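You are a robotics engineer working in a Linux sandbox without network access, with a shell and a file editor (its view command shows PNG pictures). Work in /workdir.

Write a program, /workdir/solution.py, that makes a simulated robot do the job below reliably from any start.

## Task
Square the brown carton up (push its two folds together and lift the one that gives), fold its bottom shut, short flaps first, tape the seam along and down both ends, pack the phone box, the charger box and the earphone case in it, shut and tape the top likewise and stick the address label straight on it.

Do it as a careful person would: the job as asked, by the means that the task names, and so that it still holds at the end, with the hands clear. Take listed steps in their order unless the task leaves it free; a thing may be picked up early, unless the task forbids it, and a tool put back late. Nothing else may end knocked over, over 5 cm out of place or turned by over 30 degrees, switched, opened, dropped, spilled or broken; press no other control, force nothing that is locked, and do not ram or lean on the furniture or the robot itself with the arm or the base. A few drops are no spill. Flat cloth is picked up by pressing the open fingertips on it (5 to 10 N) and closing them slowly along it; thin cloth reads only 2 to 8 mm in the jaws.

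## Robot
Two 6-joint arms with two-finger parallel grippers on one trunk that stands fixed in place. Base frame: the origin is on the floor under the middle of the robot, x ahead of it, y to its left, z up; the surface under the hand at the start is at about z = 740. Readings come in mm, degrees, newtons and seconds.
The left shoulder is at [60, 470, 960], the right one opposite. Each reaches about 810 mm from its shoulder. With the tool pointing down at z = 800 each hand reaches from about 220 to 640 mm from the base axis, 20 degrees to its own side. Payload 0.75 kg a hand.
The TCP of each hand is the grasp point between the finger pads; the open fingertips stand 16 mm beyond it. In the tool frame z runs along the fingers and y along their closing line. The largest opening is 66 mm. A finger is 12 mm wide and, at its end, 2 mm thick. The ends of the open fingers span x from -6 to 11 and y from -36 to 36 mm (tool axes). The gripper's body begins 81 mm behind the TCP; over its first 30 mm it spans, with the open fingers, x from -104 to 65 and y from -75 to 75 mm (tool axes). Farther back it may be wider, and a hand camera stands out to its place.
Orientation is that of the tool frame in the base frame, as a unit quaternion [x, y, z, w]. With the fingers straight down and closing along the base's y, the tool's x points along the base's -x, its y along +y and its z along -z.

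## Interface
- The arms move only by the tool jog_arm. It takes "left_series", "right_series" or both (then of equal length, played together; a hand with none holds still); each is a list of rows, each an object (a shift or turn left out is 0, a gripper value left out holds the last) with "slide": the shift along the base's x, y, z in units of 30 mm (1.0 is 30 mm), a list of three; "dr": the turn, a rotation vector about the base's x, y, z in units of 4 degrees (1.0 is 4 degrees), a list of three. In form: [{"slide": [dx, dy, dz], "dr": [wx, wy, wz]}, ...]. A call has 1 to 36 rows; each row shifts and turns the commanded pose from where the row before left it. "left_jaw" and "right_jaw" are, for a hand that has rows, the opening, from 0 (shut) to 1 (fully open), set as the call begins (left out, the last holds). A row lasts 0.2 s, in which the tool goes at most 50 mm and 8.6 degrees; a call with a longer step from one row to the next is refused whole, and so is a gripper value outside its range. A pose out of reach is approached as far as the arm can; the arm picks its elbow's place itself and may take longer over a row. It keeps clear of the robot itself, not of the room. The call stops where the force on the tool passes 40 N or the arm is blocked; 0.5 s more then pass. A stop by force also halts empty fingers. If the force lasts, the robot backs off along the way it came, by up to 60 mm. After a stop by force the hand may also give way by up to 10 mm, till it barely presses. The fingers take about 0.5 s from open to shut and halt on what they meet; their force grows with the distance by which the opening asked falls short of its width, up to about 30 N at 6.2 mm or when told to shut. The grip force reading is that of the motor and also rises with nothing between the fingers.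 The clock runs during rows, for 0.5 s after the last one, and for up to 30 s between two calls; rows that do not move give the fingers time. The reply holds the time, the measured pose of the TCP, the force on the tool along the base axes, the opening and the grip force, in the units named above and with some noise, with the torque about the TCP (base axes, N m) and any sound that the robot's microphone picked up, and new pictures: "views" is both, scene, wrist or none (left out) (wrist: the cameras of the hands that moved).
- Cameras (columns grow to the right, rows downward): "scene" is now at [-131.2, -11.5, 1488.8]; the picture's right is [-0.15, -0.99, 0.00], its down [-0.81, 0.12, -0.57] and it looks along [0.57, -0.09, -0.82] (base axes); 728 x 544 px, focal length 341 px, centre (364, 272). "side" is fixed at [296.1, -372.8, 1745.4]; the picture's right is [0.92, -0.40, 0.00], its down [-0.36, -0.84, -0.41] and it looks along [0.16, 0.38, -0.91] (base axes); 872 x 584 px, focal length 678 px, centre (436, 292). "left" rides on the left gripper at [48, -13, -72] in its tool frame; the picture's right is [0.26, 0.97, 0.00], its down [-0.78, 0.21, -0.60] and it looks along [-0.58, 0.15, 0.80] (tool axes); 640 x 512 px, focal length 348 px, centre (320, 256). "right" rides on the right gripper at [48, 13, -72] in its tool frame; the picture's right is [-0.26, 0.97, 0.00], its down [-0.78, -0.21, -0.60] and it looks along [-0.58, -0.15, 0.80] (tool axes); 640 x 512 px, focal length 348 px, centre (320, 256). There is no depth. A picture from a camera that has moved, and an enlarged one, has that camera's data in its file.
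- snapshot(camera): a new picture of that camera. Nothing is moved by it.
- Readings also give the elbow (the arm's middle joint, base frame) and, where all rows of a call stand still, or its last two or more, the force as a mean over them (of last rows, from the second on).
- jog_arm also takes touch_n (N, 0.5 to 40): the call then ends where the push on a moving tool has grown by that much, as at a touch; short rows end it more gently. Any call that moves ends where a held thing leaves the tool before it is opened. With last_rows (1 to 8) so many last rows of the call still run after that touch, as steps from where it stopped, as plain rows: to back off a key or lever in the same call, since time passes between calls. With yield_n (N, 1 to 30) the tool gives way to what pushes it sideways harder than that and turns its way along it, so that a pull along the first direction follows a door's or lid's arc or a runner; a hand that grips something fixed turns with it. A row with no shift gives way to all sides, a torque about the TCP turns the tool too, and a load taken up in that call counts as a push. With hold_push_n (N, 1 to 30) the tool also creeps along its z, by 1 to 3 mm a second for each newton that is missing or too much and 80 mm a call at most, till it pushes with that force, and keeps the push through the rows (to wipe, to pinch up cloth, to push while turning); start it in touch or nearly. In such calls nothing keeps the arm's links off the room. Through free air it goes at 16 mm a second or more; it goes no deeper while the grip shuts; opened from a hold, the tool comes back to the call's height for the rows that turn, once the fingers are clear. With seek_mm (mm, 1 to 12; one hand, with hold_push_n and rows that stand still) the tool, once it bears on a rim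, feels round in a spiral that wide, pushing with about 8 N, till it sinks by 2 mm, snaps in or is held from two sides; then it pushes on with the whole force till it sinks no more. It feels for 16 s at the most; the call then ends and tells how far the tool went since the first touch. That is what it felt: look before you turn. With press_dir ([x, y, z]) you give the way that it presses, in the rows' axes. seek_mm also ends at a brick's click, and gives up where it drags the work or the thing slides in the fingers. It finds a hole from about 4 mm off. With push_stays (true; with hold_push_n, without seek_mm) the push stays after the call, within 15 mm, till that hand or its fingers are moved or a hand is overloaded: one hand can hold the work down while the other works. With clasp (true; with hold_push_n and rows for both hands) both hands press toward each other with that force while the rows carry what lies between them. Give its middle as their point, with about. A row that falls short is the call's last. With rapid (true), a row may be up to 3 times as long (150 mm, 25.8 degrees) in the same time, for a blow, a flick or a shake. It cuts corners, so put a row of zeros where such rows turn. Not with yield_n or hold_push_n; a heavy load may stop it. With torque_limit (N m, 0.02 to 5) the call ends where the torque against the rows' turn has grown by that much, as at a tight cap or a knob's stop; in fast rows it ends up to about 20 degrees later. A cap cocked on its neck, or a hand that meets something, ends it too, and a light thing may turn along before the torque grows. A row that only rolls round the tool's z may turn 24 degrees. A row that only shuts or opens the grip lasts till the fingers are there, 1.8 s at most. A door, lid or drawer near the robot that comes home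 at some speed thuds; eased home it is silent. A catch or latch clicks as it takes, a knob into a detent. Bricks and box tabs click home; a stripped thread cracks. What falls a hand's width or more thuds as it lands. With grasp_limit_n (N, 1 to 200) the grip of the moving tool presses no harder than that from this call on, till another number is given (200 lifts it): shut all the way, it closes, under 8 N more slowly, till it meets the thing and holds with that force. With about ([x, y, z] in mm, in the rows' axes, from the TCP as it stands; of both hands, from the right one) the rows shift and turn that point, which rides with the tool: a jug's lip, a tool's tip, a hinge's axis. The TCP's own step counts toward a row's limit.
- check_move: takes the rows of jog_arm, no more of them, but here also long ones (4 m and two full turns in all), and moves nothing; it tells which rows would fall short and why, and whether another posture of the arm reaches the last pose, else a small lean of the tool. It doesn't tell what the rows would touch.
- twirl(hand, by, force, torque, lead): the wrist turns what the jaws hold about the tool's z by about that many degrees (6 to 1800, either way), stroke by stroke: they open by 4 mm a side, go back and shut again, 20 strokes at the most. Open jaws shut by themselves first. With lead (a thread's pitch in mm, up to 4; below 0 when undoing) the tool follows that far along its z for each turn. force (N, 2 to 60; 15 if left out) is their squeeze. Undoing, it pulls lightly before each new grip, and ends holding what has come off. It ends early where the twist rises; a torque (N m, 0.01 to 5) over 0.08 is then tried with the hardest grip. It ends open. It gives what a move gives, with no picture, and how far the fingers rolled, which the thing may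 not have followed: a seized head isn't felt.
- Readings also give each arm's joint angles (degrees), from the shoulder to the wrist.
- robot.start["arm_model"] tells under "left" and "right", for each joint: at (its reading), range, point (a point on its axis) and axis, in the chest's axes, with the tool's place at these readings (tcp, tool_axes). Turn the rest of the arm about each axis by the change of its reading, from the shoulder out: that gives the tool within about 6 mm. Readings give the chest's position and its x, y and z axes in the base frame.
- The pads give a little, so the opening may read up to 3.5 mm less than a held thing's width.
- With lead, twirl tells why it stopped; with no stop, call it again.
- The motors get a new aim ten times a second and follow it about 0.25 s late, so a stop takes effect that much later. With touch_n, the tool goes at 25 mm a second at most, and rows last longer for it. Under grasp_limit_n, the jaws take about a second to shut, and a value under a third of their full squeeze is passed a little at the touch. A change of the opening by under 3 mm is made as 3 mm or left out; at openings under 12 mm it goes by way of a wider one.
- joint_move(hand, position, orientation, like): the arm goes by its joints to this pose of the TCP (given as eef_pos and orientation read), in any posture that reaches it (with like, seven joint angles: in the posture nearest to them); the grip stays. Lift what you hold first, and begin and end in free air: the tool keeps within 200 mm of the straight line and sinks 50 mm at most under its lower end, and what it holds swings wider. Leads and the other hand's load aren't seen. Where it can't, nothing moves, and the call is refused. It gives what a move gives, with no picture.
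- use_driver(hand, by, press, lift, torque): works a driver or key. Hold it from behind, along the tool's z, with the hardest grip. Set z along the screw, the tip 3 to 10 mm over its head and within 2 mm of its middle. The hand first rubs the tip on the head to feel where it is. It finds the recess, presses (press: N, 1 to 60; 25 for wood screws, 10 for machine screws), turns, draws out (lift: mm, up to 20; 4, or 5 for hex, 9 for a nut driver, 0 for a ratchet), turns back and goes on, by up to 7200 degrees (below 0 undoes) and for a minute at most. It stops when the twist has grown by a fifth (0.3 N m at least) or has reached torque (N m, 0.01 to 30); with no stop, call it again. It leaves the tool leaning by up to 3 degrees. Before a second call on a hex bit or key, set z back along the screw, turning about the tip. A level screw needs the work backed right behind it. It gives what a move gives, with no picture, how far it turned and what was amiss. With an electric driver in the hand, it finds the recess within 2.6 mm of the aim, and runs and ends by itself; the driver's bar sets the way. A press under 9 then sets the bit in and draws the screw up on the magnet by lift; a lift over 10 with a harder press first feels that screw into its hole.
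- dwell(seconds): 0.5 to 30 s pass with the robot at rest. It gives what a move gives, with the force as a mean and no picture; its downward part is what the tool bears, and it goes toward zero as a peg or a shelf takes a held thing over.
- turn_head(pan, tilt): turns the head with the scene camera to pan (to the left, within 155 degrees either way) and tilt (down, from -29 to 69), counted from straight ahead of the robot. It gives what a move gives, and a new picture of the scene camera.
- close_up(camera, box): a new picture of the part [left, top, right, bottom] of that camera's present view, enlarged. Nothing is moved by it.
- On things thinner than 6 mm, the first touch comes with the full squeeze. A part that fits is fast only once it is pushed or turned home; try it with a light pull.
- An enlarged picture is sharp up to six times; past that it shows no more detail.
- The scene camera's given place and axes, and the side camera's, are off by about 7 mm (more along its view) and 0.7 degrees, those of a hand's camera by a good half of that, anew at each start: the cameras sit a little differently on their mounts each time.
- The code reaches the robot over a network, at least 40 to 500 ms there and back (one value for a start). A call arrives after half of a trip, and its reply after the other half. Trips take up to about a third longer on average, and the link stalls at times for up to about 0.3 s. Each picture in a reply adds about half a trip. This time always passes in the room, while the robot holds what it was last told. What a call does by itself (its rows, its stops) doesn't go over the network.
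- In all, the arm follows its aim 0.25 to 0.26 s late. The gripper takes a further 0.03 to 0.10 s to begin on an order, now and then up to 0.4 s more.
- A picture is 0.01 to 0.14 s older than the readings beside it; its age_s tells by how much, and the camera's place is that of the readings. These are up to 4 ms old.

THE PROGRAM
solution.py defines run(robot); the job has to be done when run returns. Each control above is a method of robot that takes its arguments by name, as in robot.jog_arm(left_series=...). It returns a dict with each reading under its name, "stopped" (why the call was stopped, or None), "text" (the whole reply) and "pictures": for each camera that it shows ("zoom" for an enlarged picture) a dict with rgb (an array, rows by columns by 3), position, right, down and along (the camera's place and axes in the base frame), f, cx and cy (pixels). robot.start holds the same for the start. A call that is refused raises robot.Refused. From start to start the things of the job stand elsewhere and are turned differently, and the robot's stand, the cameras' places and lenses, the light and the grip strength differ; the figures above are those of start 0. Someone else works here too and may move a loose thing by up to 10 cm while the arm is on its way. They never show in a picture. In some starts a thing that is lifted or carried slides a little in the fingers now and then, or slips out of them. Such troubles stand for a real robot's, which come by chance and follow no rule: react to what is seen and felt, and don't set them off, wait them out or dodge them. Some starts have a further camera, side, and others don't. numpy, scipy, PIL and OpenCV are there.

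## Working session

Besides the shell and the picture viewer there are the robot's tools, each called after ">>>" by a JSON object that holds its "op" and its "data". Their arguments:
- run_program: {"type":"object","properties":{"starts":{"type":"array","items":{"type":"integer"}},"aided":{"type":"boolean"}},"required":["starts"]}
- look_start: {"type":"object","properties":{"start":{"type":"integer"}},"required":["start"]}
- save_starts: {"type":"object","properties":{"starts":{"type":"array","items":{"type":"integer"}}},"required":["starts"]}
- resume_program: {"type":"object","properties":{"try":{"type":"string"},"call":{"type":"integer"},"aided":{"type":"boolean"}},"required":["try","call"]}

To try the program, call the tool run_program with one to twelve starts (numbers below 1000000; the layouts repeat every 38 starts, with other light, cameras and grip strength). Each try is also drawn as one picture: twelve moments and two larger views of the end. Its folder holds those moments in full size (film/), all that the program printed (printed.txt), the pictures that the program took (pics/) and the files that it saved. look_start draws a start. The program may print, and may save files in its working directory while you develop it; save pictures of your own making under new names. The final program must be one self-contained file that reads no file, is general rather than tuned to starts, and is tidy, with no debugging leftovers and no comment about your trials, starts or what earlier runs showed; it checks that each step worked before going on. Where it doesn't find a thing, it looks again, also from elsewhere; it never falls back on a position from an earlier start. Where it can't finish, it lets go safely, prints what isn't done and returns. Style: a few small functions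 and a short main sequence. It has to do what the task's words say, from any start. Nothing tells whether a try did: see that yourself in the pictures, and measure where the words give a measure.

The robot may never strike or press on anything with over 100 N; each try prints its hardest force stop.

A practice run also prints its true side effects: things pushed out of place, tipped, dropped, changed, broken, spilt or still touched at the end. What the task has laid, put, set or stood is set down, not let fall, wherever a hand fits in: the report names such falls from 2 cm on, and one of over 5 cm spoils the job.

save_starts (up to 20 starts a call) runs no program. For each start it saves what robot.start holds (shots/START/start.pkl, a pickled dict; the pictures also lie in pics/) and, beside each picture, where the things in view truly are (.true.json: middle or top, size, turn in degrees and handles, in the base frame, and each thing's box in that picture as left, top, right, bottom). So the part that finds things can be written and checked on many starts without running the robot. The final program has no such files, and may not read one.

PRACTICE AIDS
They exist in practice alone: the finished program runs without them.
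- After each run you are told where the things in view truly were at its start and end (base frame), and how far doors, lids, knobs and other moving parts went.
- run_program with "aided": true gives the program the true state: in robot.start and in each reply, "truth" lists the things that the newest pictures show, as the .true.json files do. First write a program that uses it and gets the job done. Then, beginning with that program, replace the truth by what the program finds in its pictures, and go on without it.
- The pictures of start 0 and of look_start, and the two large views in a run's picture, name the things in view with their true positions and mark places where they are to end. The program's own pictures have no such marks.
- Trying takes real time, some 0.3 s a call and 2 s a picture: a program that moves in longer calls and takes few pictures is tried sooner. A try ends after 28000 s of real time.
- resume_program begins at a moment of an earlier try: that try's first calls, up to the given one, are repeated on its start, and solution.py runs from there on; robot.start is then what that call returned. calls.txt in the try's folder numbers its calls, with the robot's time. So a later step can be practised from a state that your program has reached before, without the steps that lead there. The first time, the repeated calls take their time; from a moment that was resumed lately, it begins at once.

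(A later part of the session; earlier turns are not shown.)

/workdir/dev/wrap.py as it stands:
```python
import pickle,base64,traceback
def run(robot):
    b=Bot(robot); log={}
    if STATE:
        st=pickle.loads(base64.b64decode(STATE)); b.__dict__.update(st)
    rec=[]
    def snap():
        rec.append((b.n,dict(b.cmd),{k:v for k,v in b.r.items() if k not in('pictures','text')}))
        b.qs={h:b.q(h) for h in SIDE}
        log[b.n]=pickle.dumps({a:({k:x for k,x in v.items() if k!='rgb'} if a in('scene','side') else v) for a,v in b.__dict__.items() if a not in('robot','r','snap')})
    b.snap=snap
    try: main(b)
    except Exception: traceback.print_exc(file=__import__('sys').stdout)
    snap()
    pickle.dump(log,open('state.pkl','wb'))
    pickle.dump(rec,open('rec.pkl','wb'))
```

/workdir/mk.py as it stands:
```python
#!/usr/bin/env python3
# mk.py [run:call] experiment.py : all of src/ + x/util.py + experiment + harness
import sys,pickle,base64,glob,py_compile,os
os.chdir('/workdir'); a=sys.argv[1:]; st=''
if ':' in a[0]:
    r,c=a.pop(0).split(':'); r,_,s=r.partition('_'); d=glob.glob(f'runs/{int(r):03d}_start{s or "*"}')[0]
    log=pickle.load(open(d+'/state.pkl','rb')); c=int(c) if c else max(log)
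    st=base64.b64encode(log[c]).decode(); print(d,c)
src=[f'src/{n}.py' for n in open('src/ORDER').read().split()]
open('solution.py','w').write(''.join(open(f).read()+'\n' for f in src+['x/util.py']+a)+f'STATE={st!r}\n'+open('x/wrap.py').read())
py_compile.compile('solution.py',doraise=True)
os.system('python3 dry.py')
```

View /workdir/tmp/a.png

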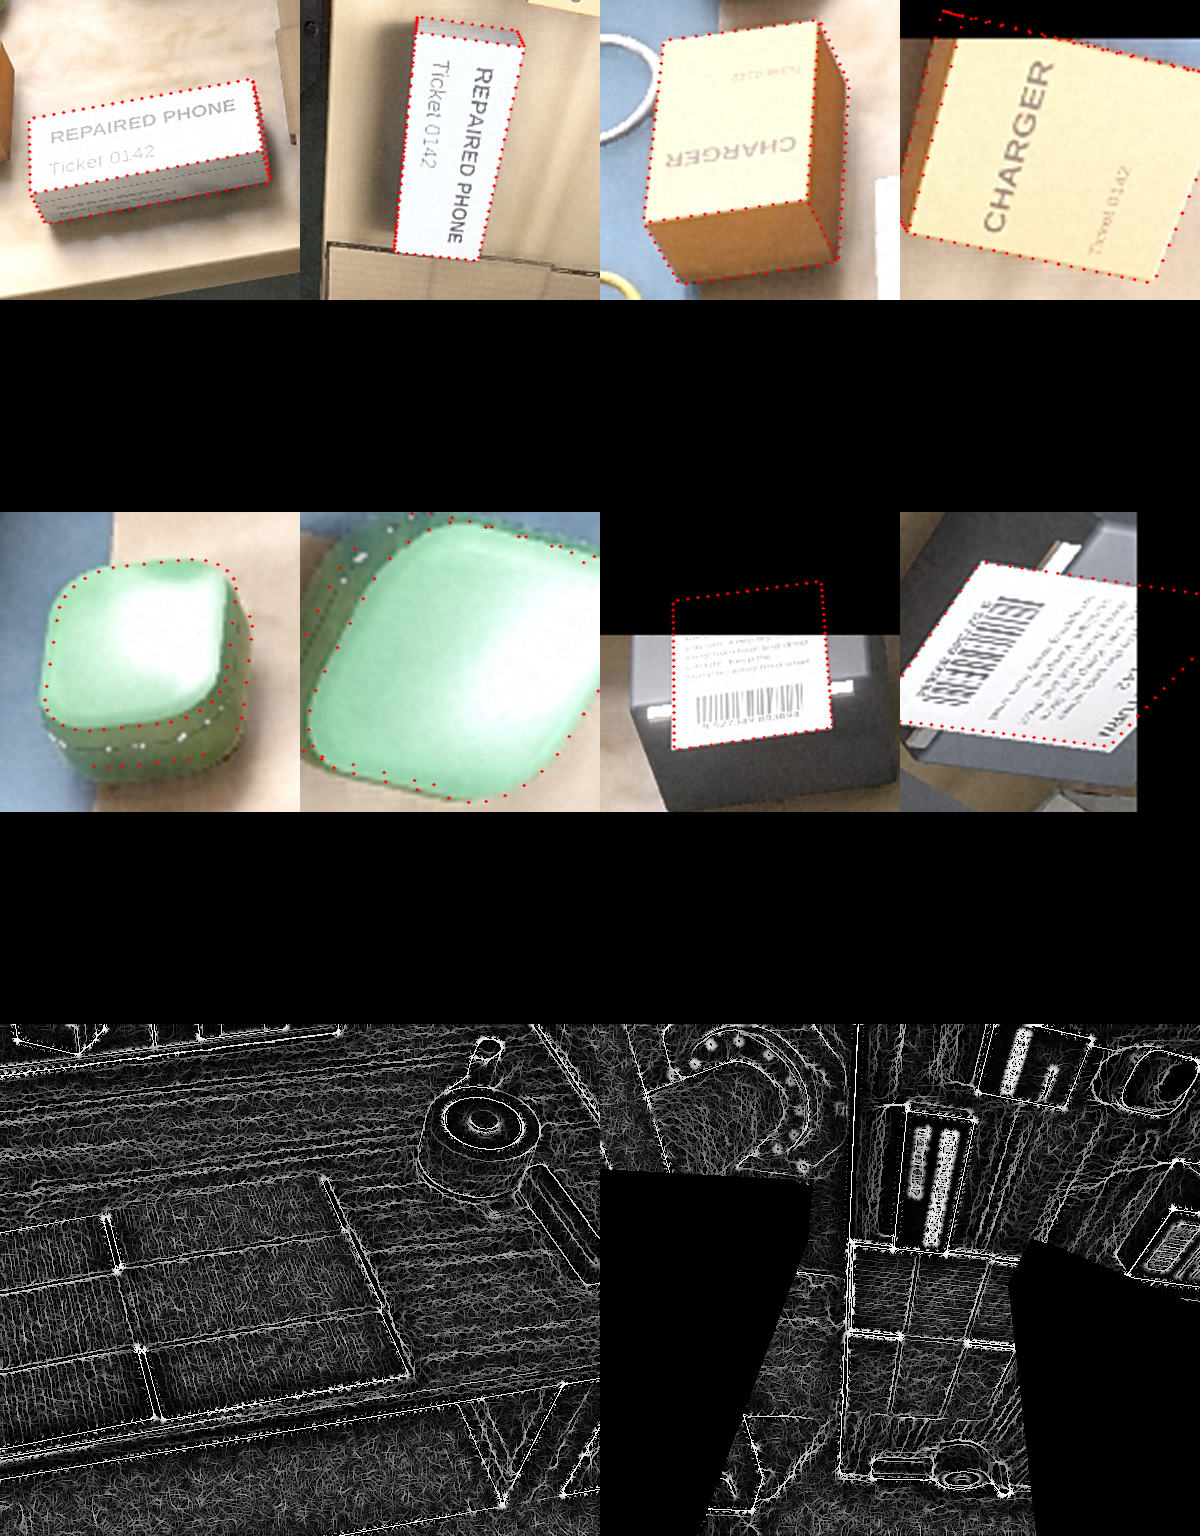

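```bash
cd /workdir; ls; wc -l src/* x/util.py x/wrap.py mk.py dry.py v/*.py
```

```text
__pycache__
camerr.py
dev
dry.py
hd.sh
lay.py
mk.py
mk.sh
mont.py
ortho.py
pics
runs
shots
solution.py
src
start0
tab.py
tmp
v
x
z.sh
    1 src/ORDER
  377 src/core.py
  126 src/find.py
  154 src/flaps.py
   29 src/flip.py
  145 src/goods.py
   81 src/label.py
  240 src/sight.py
  130 src/square.py
  130 src/tape.py
   83 x/util.py
   58 x/wrap.py
   12 mk.py
   32 dry.py
   27 v/base.py
   26 v/chk.py
   32 v/fit.py
   28 v/fit2.py
   20 v/mask.py
   35 v/r104.py
   63 v/sfm.py
    8 v/t.py
 1837 total
```

```bash
cd /workdir; cat src/core.py
```

```text
"""Squares a flat carton up, tapes its bottom, packs it, tapes its top and labels it."""
import math
from collections import namedtuple
from functools import cache, cached_property
from itertools import combinations, islice

import cv2
import numpy as np
from scipy.spatial.transform import Rotation

X, Y, Z = np.eye(3)
ZERO = np.zeros(3)
TABLE = 740.0


class Trouble(Exception):
    """A step did not work out."""


# ---------------------------------------------------------------- geometry

# A place, an orientation, and the force that the hand is to exert there.
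Pose = namedtuple('Pose', 'p R force', defaults=(ZERO,))
# A block on the table: the middle of its base, the way of its length, and its length, width and height.
Thing = namedtuple('Thing', 'centre along size')


def vec(*values):
    return np.array(values, float)


def norm(v):
    return float(np.linalg.norm(v))


def unit(v):
    return np.asarray(v, float) / norm(v)


def sin(degrees):
    return math.sin(math.radians(degrees))


def cos(degrees):
    return math.cos(math.radians(degrees))


def wrap(degrees, period=360):
    return (degrees + period / 2) % period - period / 2


def level(yaw):
    """The horizontal direction with this yaw."""
    return vec(cos(yaw), sin(yaw), 0)


def yaw_of(v):
    return math.degrees(math.atan2(v[1], v[0]))


def at_height(p, z):
    return vec(p[0], p[1], z)


def rotation(degrees):
    return cv2.Rodrigues(np.radians(degrees))[0]


def turn(axis, degrees):
    return rotation(unit(axis) * degrees)


def turn_between(a, b):
    """Rotation vector in degrees that takes orientation a to b."""
    return np.degrees(Rotation.from_matrix(b @ a.T).as_rotvec())


def frame(z, x=None, y=None):
    """The orientation with this z axis whose x or y axis is nearest to the one given."""
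    z = unit(z)
    x = unit(np.cross(np.cross(z, x) if y is None else y, z))
    return np.c_[x, np.cross(z, x), z]


def blend(a, b, s):
    return Pose(a.p + s * (b.p - a.p), rotation(turn_between(a.R, b.R) * s) @ a.R, a.force + s * (b.force - a.force))


def shifted(pose, shift, force=ZERO):
    return Pose(pose.p + shift, pose.R, force)


def distances(points, thing):
    """How far points are from a thing."""
    local = (points - thing.centre) @ np.c_[thing.along, np.cross(Z, thing.along), Z]
    beyond = np.c_[np.abs(local[:, :2]) - np.divide(thing.size[:2], 2), local[:, 2] - thing.size[2]]
    return np.linalg.norm(np.maximum(beyond, 0), axis=1) + np.minimum(beyond.max(1), 0)


# ---------------------------------------------------------------- arms

SHOULDER = vec(60, -470, 960)       # of the right arm; the left one is its mirror image
UPPER_ARM, FOREARM, HAND, ELBOW_SET = 305.9, 300.0, 200.0, 11.31
JOINT_LOW = vec(-173, -102, 28, -176, 4, -176)      # the wrist is never taken through its stretched posture
JOINT_HIGH = vec(173, 68, 176, 176, 124, 176)
STIFFNESS = vec(1.5, 3.8, 3.4, 0.9, 1.8, 0.17) * 1000       # N mm per degree
FRICTION = vec(0.1, 0.62, 0.45, 0.2, 0.26, 0.2)             # degrees by which a moving joint trails
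SAG = 7.6                                                   # N of its own weight that the arm does not make up for
FINGERTIPS = Pose(vec(0, 0, 16), np.eye(3))
# Balls that make up a hand without its fingers: x, y, z in the tool frame, and radius.
HAND_BALLS = np.array([(0, -60, -96, 16), (0, 60, -96, 16), (0, -25, -100, 22), (0, 25, -100, 22), (46, 0, -78, 22),
                       (-55, 0, -102, 22), (-102, 0, -112, 26), (0, 0, -145, 36), (0, 0, -200, 34)], float)


class Arm:
    """Kinematics of one arm, and the aims that make its soft joints follow a path and press as asked.

    Poses are those of the working frame: the fingertips, or the part of a held thing that does the work.
    """

    def __init__(self, name):
        self.name = name
        self.side = 1 if name == 'left' else -1
        self.mirror = np.diag([1.0, -self.side, 1.0])
        self.camera = Camera(name, self)
        self.work = FINGERTIPS
        self.load = 0.0
        self.force = ZERO
        self.offsets = np.zeros(6)      # true joint angles less their readings
        self.way = np.zeros(6)
        self.leads = np.array([-FRICTION, FRICTION])
        self.joints = self.goal = self.aim = self.width = None

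    def tcp(self, q):
        upper, fore = 90 - q[1] - ELBOW_SET, 90 - q[1] - q[2]
        wrist = (level(q[0]) * (UPPER_ARM * cos(upper) + FOREARM * cos(fore))
                 + Z * (UPPER_ARM * sin(upper) + FOREARM * sin(fore)))
        T = rotation(Z * q[0]) @ rotation(Y * -fore) @ rotation(X * q[3]) @ rotation(Y * q[4]) @ rotation(X * q[5])
        R = np.c_[-T[:, 2], T[:, 1], T[:, 0]]
        return Pose(self.mirror @ (SHOULDER + wrist + HAND * R[:, 2]), self.mirror @ R @ self.mirror)

    def pose_at(self, q):
        p, R, _ = self.tcp(q)
        return Pose(p + R @ self.work.p, R @ self.work.R)

    @property
    def pose(self):
        """Where the working frame is."""
        return self.pose_at(self.joints)

    @property
    def target(self):
        """Where the working frame was last sent."""
        return self.pose_at(self.goal)._replace(force=self.force)

    def posture(self, pose):
        """The joint angles that put the working frame at this pose; None if there are none."""
        R = pose.R @ self.work.R.T
        wrist = self.mirror @ (pose.p - R @ self.work.p - HAND * R[:, 2]) - SHOULDER
        span, out = norm(wrist), norm(wrist[:2])
        if not 60 < span < UPPER_ARM + FOREARM:
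            return None
        upper = math.atan2(wrist[2], out) + math.acos((UPPER_ARM ** 2 + span ** 2 - FOREARM ** 2) / (2 * UPPER_ARM * span))
        fore = math.degrees(math.atan2(wrist[2] - UPPER_ARM * math.sin(upper), out - UPPER_ARM * math.cos(upper)))
        q1, q2 = yaw_of(wrist), 90 - math.degrees(upper) - ELBOW_SET
        R = self.mirror @ R @ self.mirror
        T = rotation(Y * fore) @ rotation(Z * -q1) @ np.c_[R[:, 2], R[:, 1], -R[:, 0]]
        q = vec(q1, q2, 90 - fore - q2, yaw_of((-T[2, 0], T[1, 0])), math.degrees(math.acos(np.clip(T[0, 0], -1, 1))),
                yaw_of((T[0, 2], T[0, 1])))
        return q if np.all(q - self.offsets > JOINT_LOW) and np.all(q - self.offsets < JOINT_HIGH) else None

    def solve(self, pose, near=None):
        q = self.posture(pose)
        if q is None or near is not None and np.abs(q - near).max() > 50:
            raise Trouble(f'the {self.name} hand cannot reach {np.round(pose.p)}')
        return q

    def reaches(self, pose):
        """Whether the arm gets there with its elbow still well bent."""
        q = self.posture(pose)
        return q is not None and q[2] > 48

    def homeward(self, point):
        """The horizontal direction from a point to the shoulder."""
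        return unit(at_height(self.mirror @ SHOULDER - point, 0))

    def raised(self, pose, height):
        """A pose this far above another, tipped toward the shoulder if it can't be reached otherwise."""
        axis = np.cross(Z, self.homeward(pose.p))
        poses = [Pose(pose.p + height * Z, turn(axis, lean) @ pose.R) for lean in range(0, 45, 4)]
        return next(filter(self.reaches, poses), poses[0])

    def clearance(self, pose, things, opening):
        """The least room between the hand, at this pose and with its fingers that far apart, and things."""
        fingers = [(0, side * (opening / 2 + 0.1 * back), 16 - back, 3 + 0.17 * back) for side in (-1, 1) for back in (2, 25, 55)]
        balls = np.vstack([HAND_BALLS, fingers])
        R = pose.R @ self.work.R.T
        points = pose.p + (balls[:, :3] - self.work.p) @ R.T
        return min([(distances(points, thing) - balls[:, 3]).min() for thing in things], default=math.inf)

    def levers(self, q, point):
        """Shift in mm, per radian of each joint, of a point fixed in the tool frame."""
        places = [self.tcp(q + 0.01 * step) for step in np.vstack([np.zeros(6), np.eye(6)])]
        places = np.array([p + R @ point for p, R, _ in places])
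        return (places[1:] - places[0]) / math.radians(0.01)

    def lead_to(self, q, force):
        """The aim for the next row: ahead of q by what friction, weight and the wanted force take up."""
        step = q - self.goal
        self.way = np.clip(self.way + step / 0.08, -1, 1)
        self.goal, self.force = q, force
        torque = self.levers(q, vec(0, 0, -0.7 * HAND))[:, 2] * SAG
        if self.load or force.any():
            torque += self.levers(q, self.work.p) @ force + self.levers(q, self.work.p / 2)[:, 2] * self.load
        return self.tcp(q - self.offsets + (self.leads * [1 - self.way, 1 + self.way]).sum(0) / 2 + torque / STIFFNESS)

    def learn(self):
        """Takes from what the joints are off by, in free air, how far ahead their aims have to be."""
        error = self.goal - self.joints
        self.leads = self.leads + error * np.array([self.way < -0.5, self.way > 0.5])
        self.leads = np.clip(self.leads, -3 * FRICTION - 0.5, 3 * FRICTION + 0.5)
        self.way = np.where(np.abs(error) > 0.1, np.sign(error), self.way)

    def set_offsets(self, offsets):
        self.joints, self.goal = self.joints + offsets - self.offsets, self.goal + offsets - self.offsets
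        self.offsets = offsets

    def lag(self):
        """How far the working frame is short of where it was sent."""
        return self.target.p - self.pose.p


def row_count(a, b, mm, degrees):
    return max(1, math.ceil(max(norm(b.p - a.p) / mm, norm(turn_between(a.R, b.R)) / degrees,
                                norm(b.force - a.force) / 3) - 1e-6))


class Rig:
    """The robot, with moves along poses for one arm or both."""

    def __init__(self, robot):
        self.robot = robot
        self.left, self.right = self.arms = Arm('left'), Arm('right')
        self.head = Camera('scene')
        self.heard = []
        self.obstacles = []
        self.read(robot.start)
        for arm in self.arms:
            self.restart(arm)
            arm.aim = Pose(arm.aim.p + 8 * Z, frame(-Z, y=Y))

    def read(self, reply):
        for arm in self.arms:
            if arm.name + '_width' in reply:
                arm.joints = np.delete(vec(*reply[arm.name + '_joint angles']), 2) + arm.offsets
                arm.width = reply[arm.name + '_width']
        for line in reply['text'].split('\n'):
            if line.startswith('heard:'):
                self.heard += line[6:].replace(',', ' ').split()
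        return reply

    def call(self, control, **arguments):
        try:
            return self.read(getattr(self.robot, control)(**arguments))
        except self.robot.Refused as refusal:
            raise Trouble(f'{control} was refused: {refusal}')

    @staticmethod
    def restart(arm):
        """After a stop the controller goes on from where the arm is."""
        arm.goal, arm.aim, arm.force = arm.joints, arm.tcp(arm.joints - arm.offsets), ZERO
        arm.way = np.zeros(6)

    def move(self, paths, speed=25, jaws=None, rest=0, **options):
        """Takes the arms along their paths, {arm: pose or poses}, in step; speed is in mm a row."""
        paths = {arm: [path] if isinstance(path, Pose) else list(path) for arm, path in paths.items()}
        here = {arm: arm.target for arm in paths}
        tracks = {arm: [(arm.goal, arm.force)] for arm in paths}
        for i in range(max(map(len, paths.values()))):
            there = {arm: path[min(i, len(path) - 1)] for arm, path in paths.items()}
            rows = max(row_count(here[arm], there[arm], speed, min(6, 2 + speed / 5)) for arm in paths)
            for arm, track in tracks.items():
                for row in range(1, rows + 1):
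                    pose = blend(here[arm], there[arm], row / rows)
                    track.append((arm.solve(pose, near=track[-1][0]), pose.force))
            here = there
        self.play({arm: track[1:] + track[-1:] * rest for arm, track in tracks.items()}, jaws, **options)

    def route(self, arm, pose, opening):
        """Joint angles, a row apart, on the lowest way to a pose that keeps the hand off the obstacles."""
        def room(q):
            return arm.clearance(arm.pose_at(q), self.obstacles, opening)

        end = arm.solve(pose)
        routes = []
        for height in (0, 40, 80, 130, 190):
            try:
                stops = [arm.goal] + [arm.solve(arm.raised(arm.pose_at(q), height)) for q in (arm.goal, end) if height] + [end]
            except Trouble:
                break
            route = [a + (b - a) * s for a, b in zip(stops, stops[1:])
                     for s in np.linspace(0, 1, 2 + int(np.abs((b - a) / vec(4, 4, 4, 7, 7, 8)).max()))[1:]]
            routes.append((min(map(room, route)), route))
            if routes[-1][0] > min(25, room(arm.goal) - 2, room(end) - 2):
                break
        return max(routes, key=lambda route: route[0])[1]

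    def swing(self, poses, jaws=None):
        """Takes the arms through free air to their poses, {arm: pose}."""
        routes = {arm: self.route(arm, pose, max(arm.width, (jaws or {}).get(arm, 0))) for arm, pose in poses.items()}
        rows = max(map(len, routes.values()))
        self.play({arm: [(route[min(row, len(route) - 1)], ZERO) for row in range(rows)] for arm, route in routes.items()}, jaws)

    def play(self, tracks, jaws=None, **options):
        """Sends rows that lead the arms through their tracks of (joint angles, force)."""
        series = {arm: [] for arm in tracks}
        for steps in zip(*tracks.values()):
            aims = {arm: arm.lead_to(*step) for arm, step in zip(tracks, steps)}
            parts = max(row_count(arm.aim, aim, 48, 8.3) for arm, aim in aims.items())
            for arm, aim in aims.items():
                series[arm] += parts * [{'slide': list((aim.p - arm.aim.p) / 30 / parts),
                                         'dr': list(turn_between(arm.aim.R, aim.R) / 4 / parts)}]
                arm.aim = aim
        options.update({arm.name + '_jaw': float(np.clip(mm / 66, 0, 1)) for arm, mm in (jaws or {}).items()})
        for first in range(0, max(map(len, series.values())), 36):
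            reply = self.call('jog_arm', **{arm.name + '_series': rows[first:first + 36]
                                            for arm, rows in series.items()}, **options)
            if reply['stopped'] or 'out of reach' in reply['text']:
                for arm in self.arms if reply['stopped'] else tracks:
                    self.restart(arm)
                raise Trouble(reply['stopped'] or 'an arm was in its own way or the other one\'s')

    def settle(self, *arms, within=1.5):
        """Corrects what the arms, in free air, are off by."""
        for _ in range(3):
            off = [arm for arm in arms if norm(arm.lag()) > within]
            if not off:
                break
            for arm in off:
                arm.learn()
            self.play({arm: [(arm.goal, arm.force)] for arm in off})

    def reach(self, paths, **options):
        self.move(paths, **options)
        self.settle(*paths)

    def feel(self, ways, most=30):
        """Edges the arms on the way they came, {arm: direction}, until each is held up; tells whether all were."""
        trails = {arm: [arm.pose.p @ way] for arm, way in ways.items()}
        for _ in range(int(most / 3)):
            self.move({arm: shifted(arm.target, 3 * ways[arm], arm.force) for arm in trails})
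            for arm, trail in list(trails.items()):
                trail.append(arm.pose.p @ ways[arm])
                if len(trail) > 2 and trail[-1] - trail[-3] < 2.2:
                    del trails[arm]
            if not trails:
                return True
        return False

    def grip(self, arm, opening, **options):
        """Sets the opening in mm and gives the fingers time."""
        self.play({arm: [(arm.goal, arm.force)] * 4}, {arm: opening}, **options)

    def retire(self, *arms):
        """Takes the hands up and aside, out of the head's view of the table."""
        self.swing({arm: Pose(vec(280, 520 * arm.side, 1060), frame(-Z, x=-X)) for arm in arms or self.arms})

    def wait(self, seconds):
        parts = math.ceil(seconds / 30)
        for _ in range(parts):
            self.call('dwell', seconds=seconds / parts)


def leaning(toward, lean, x=None, y=None):
    """Fingers down, with the hand tipped toward this horizontal direction."""
    return frame(-Z * cos(lean) - toward * sin(lean), x=x, y=y)
```

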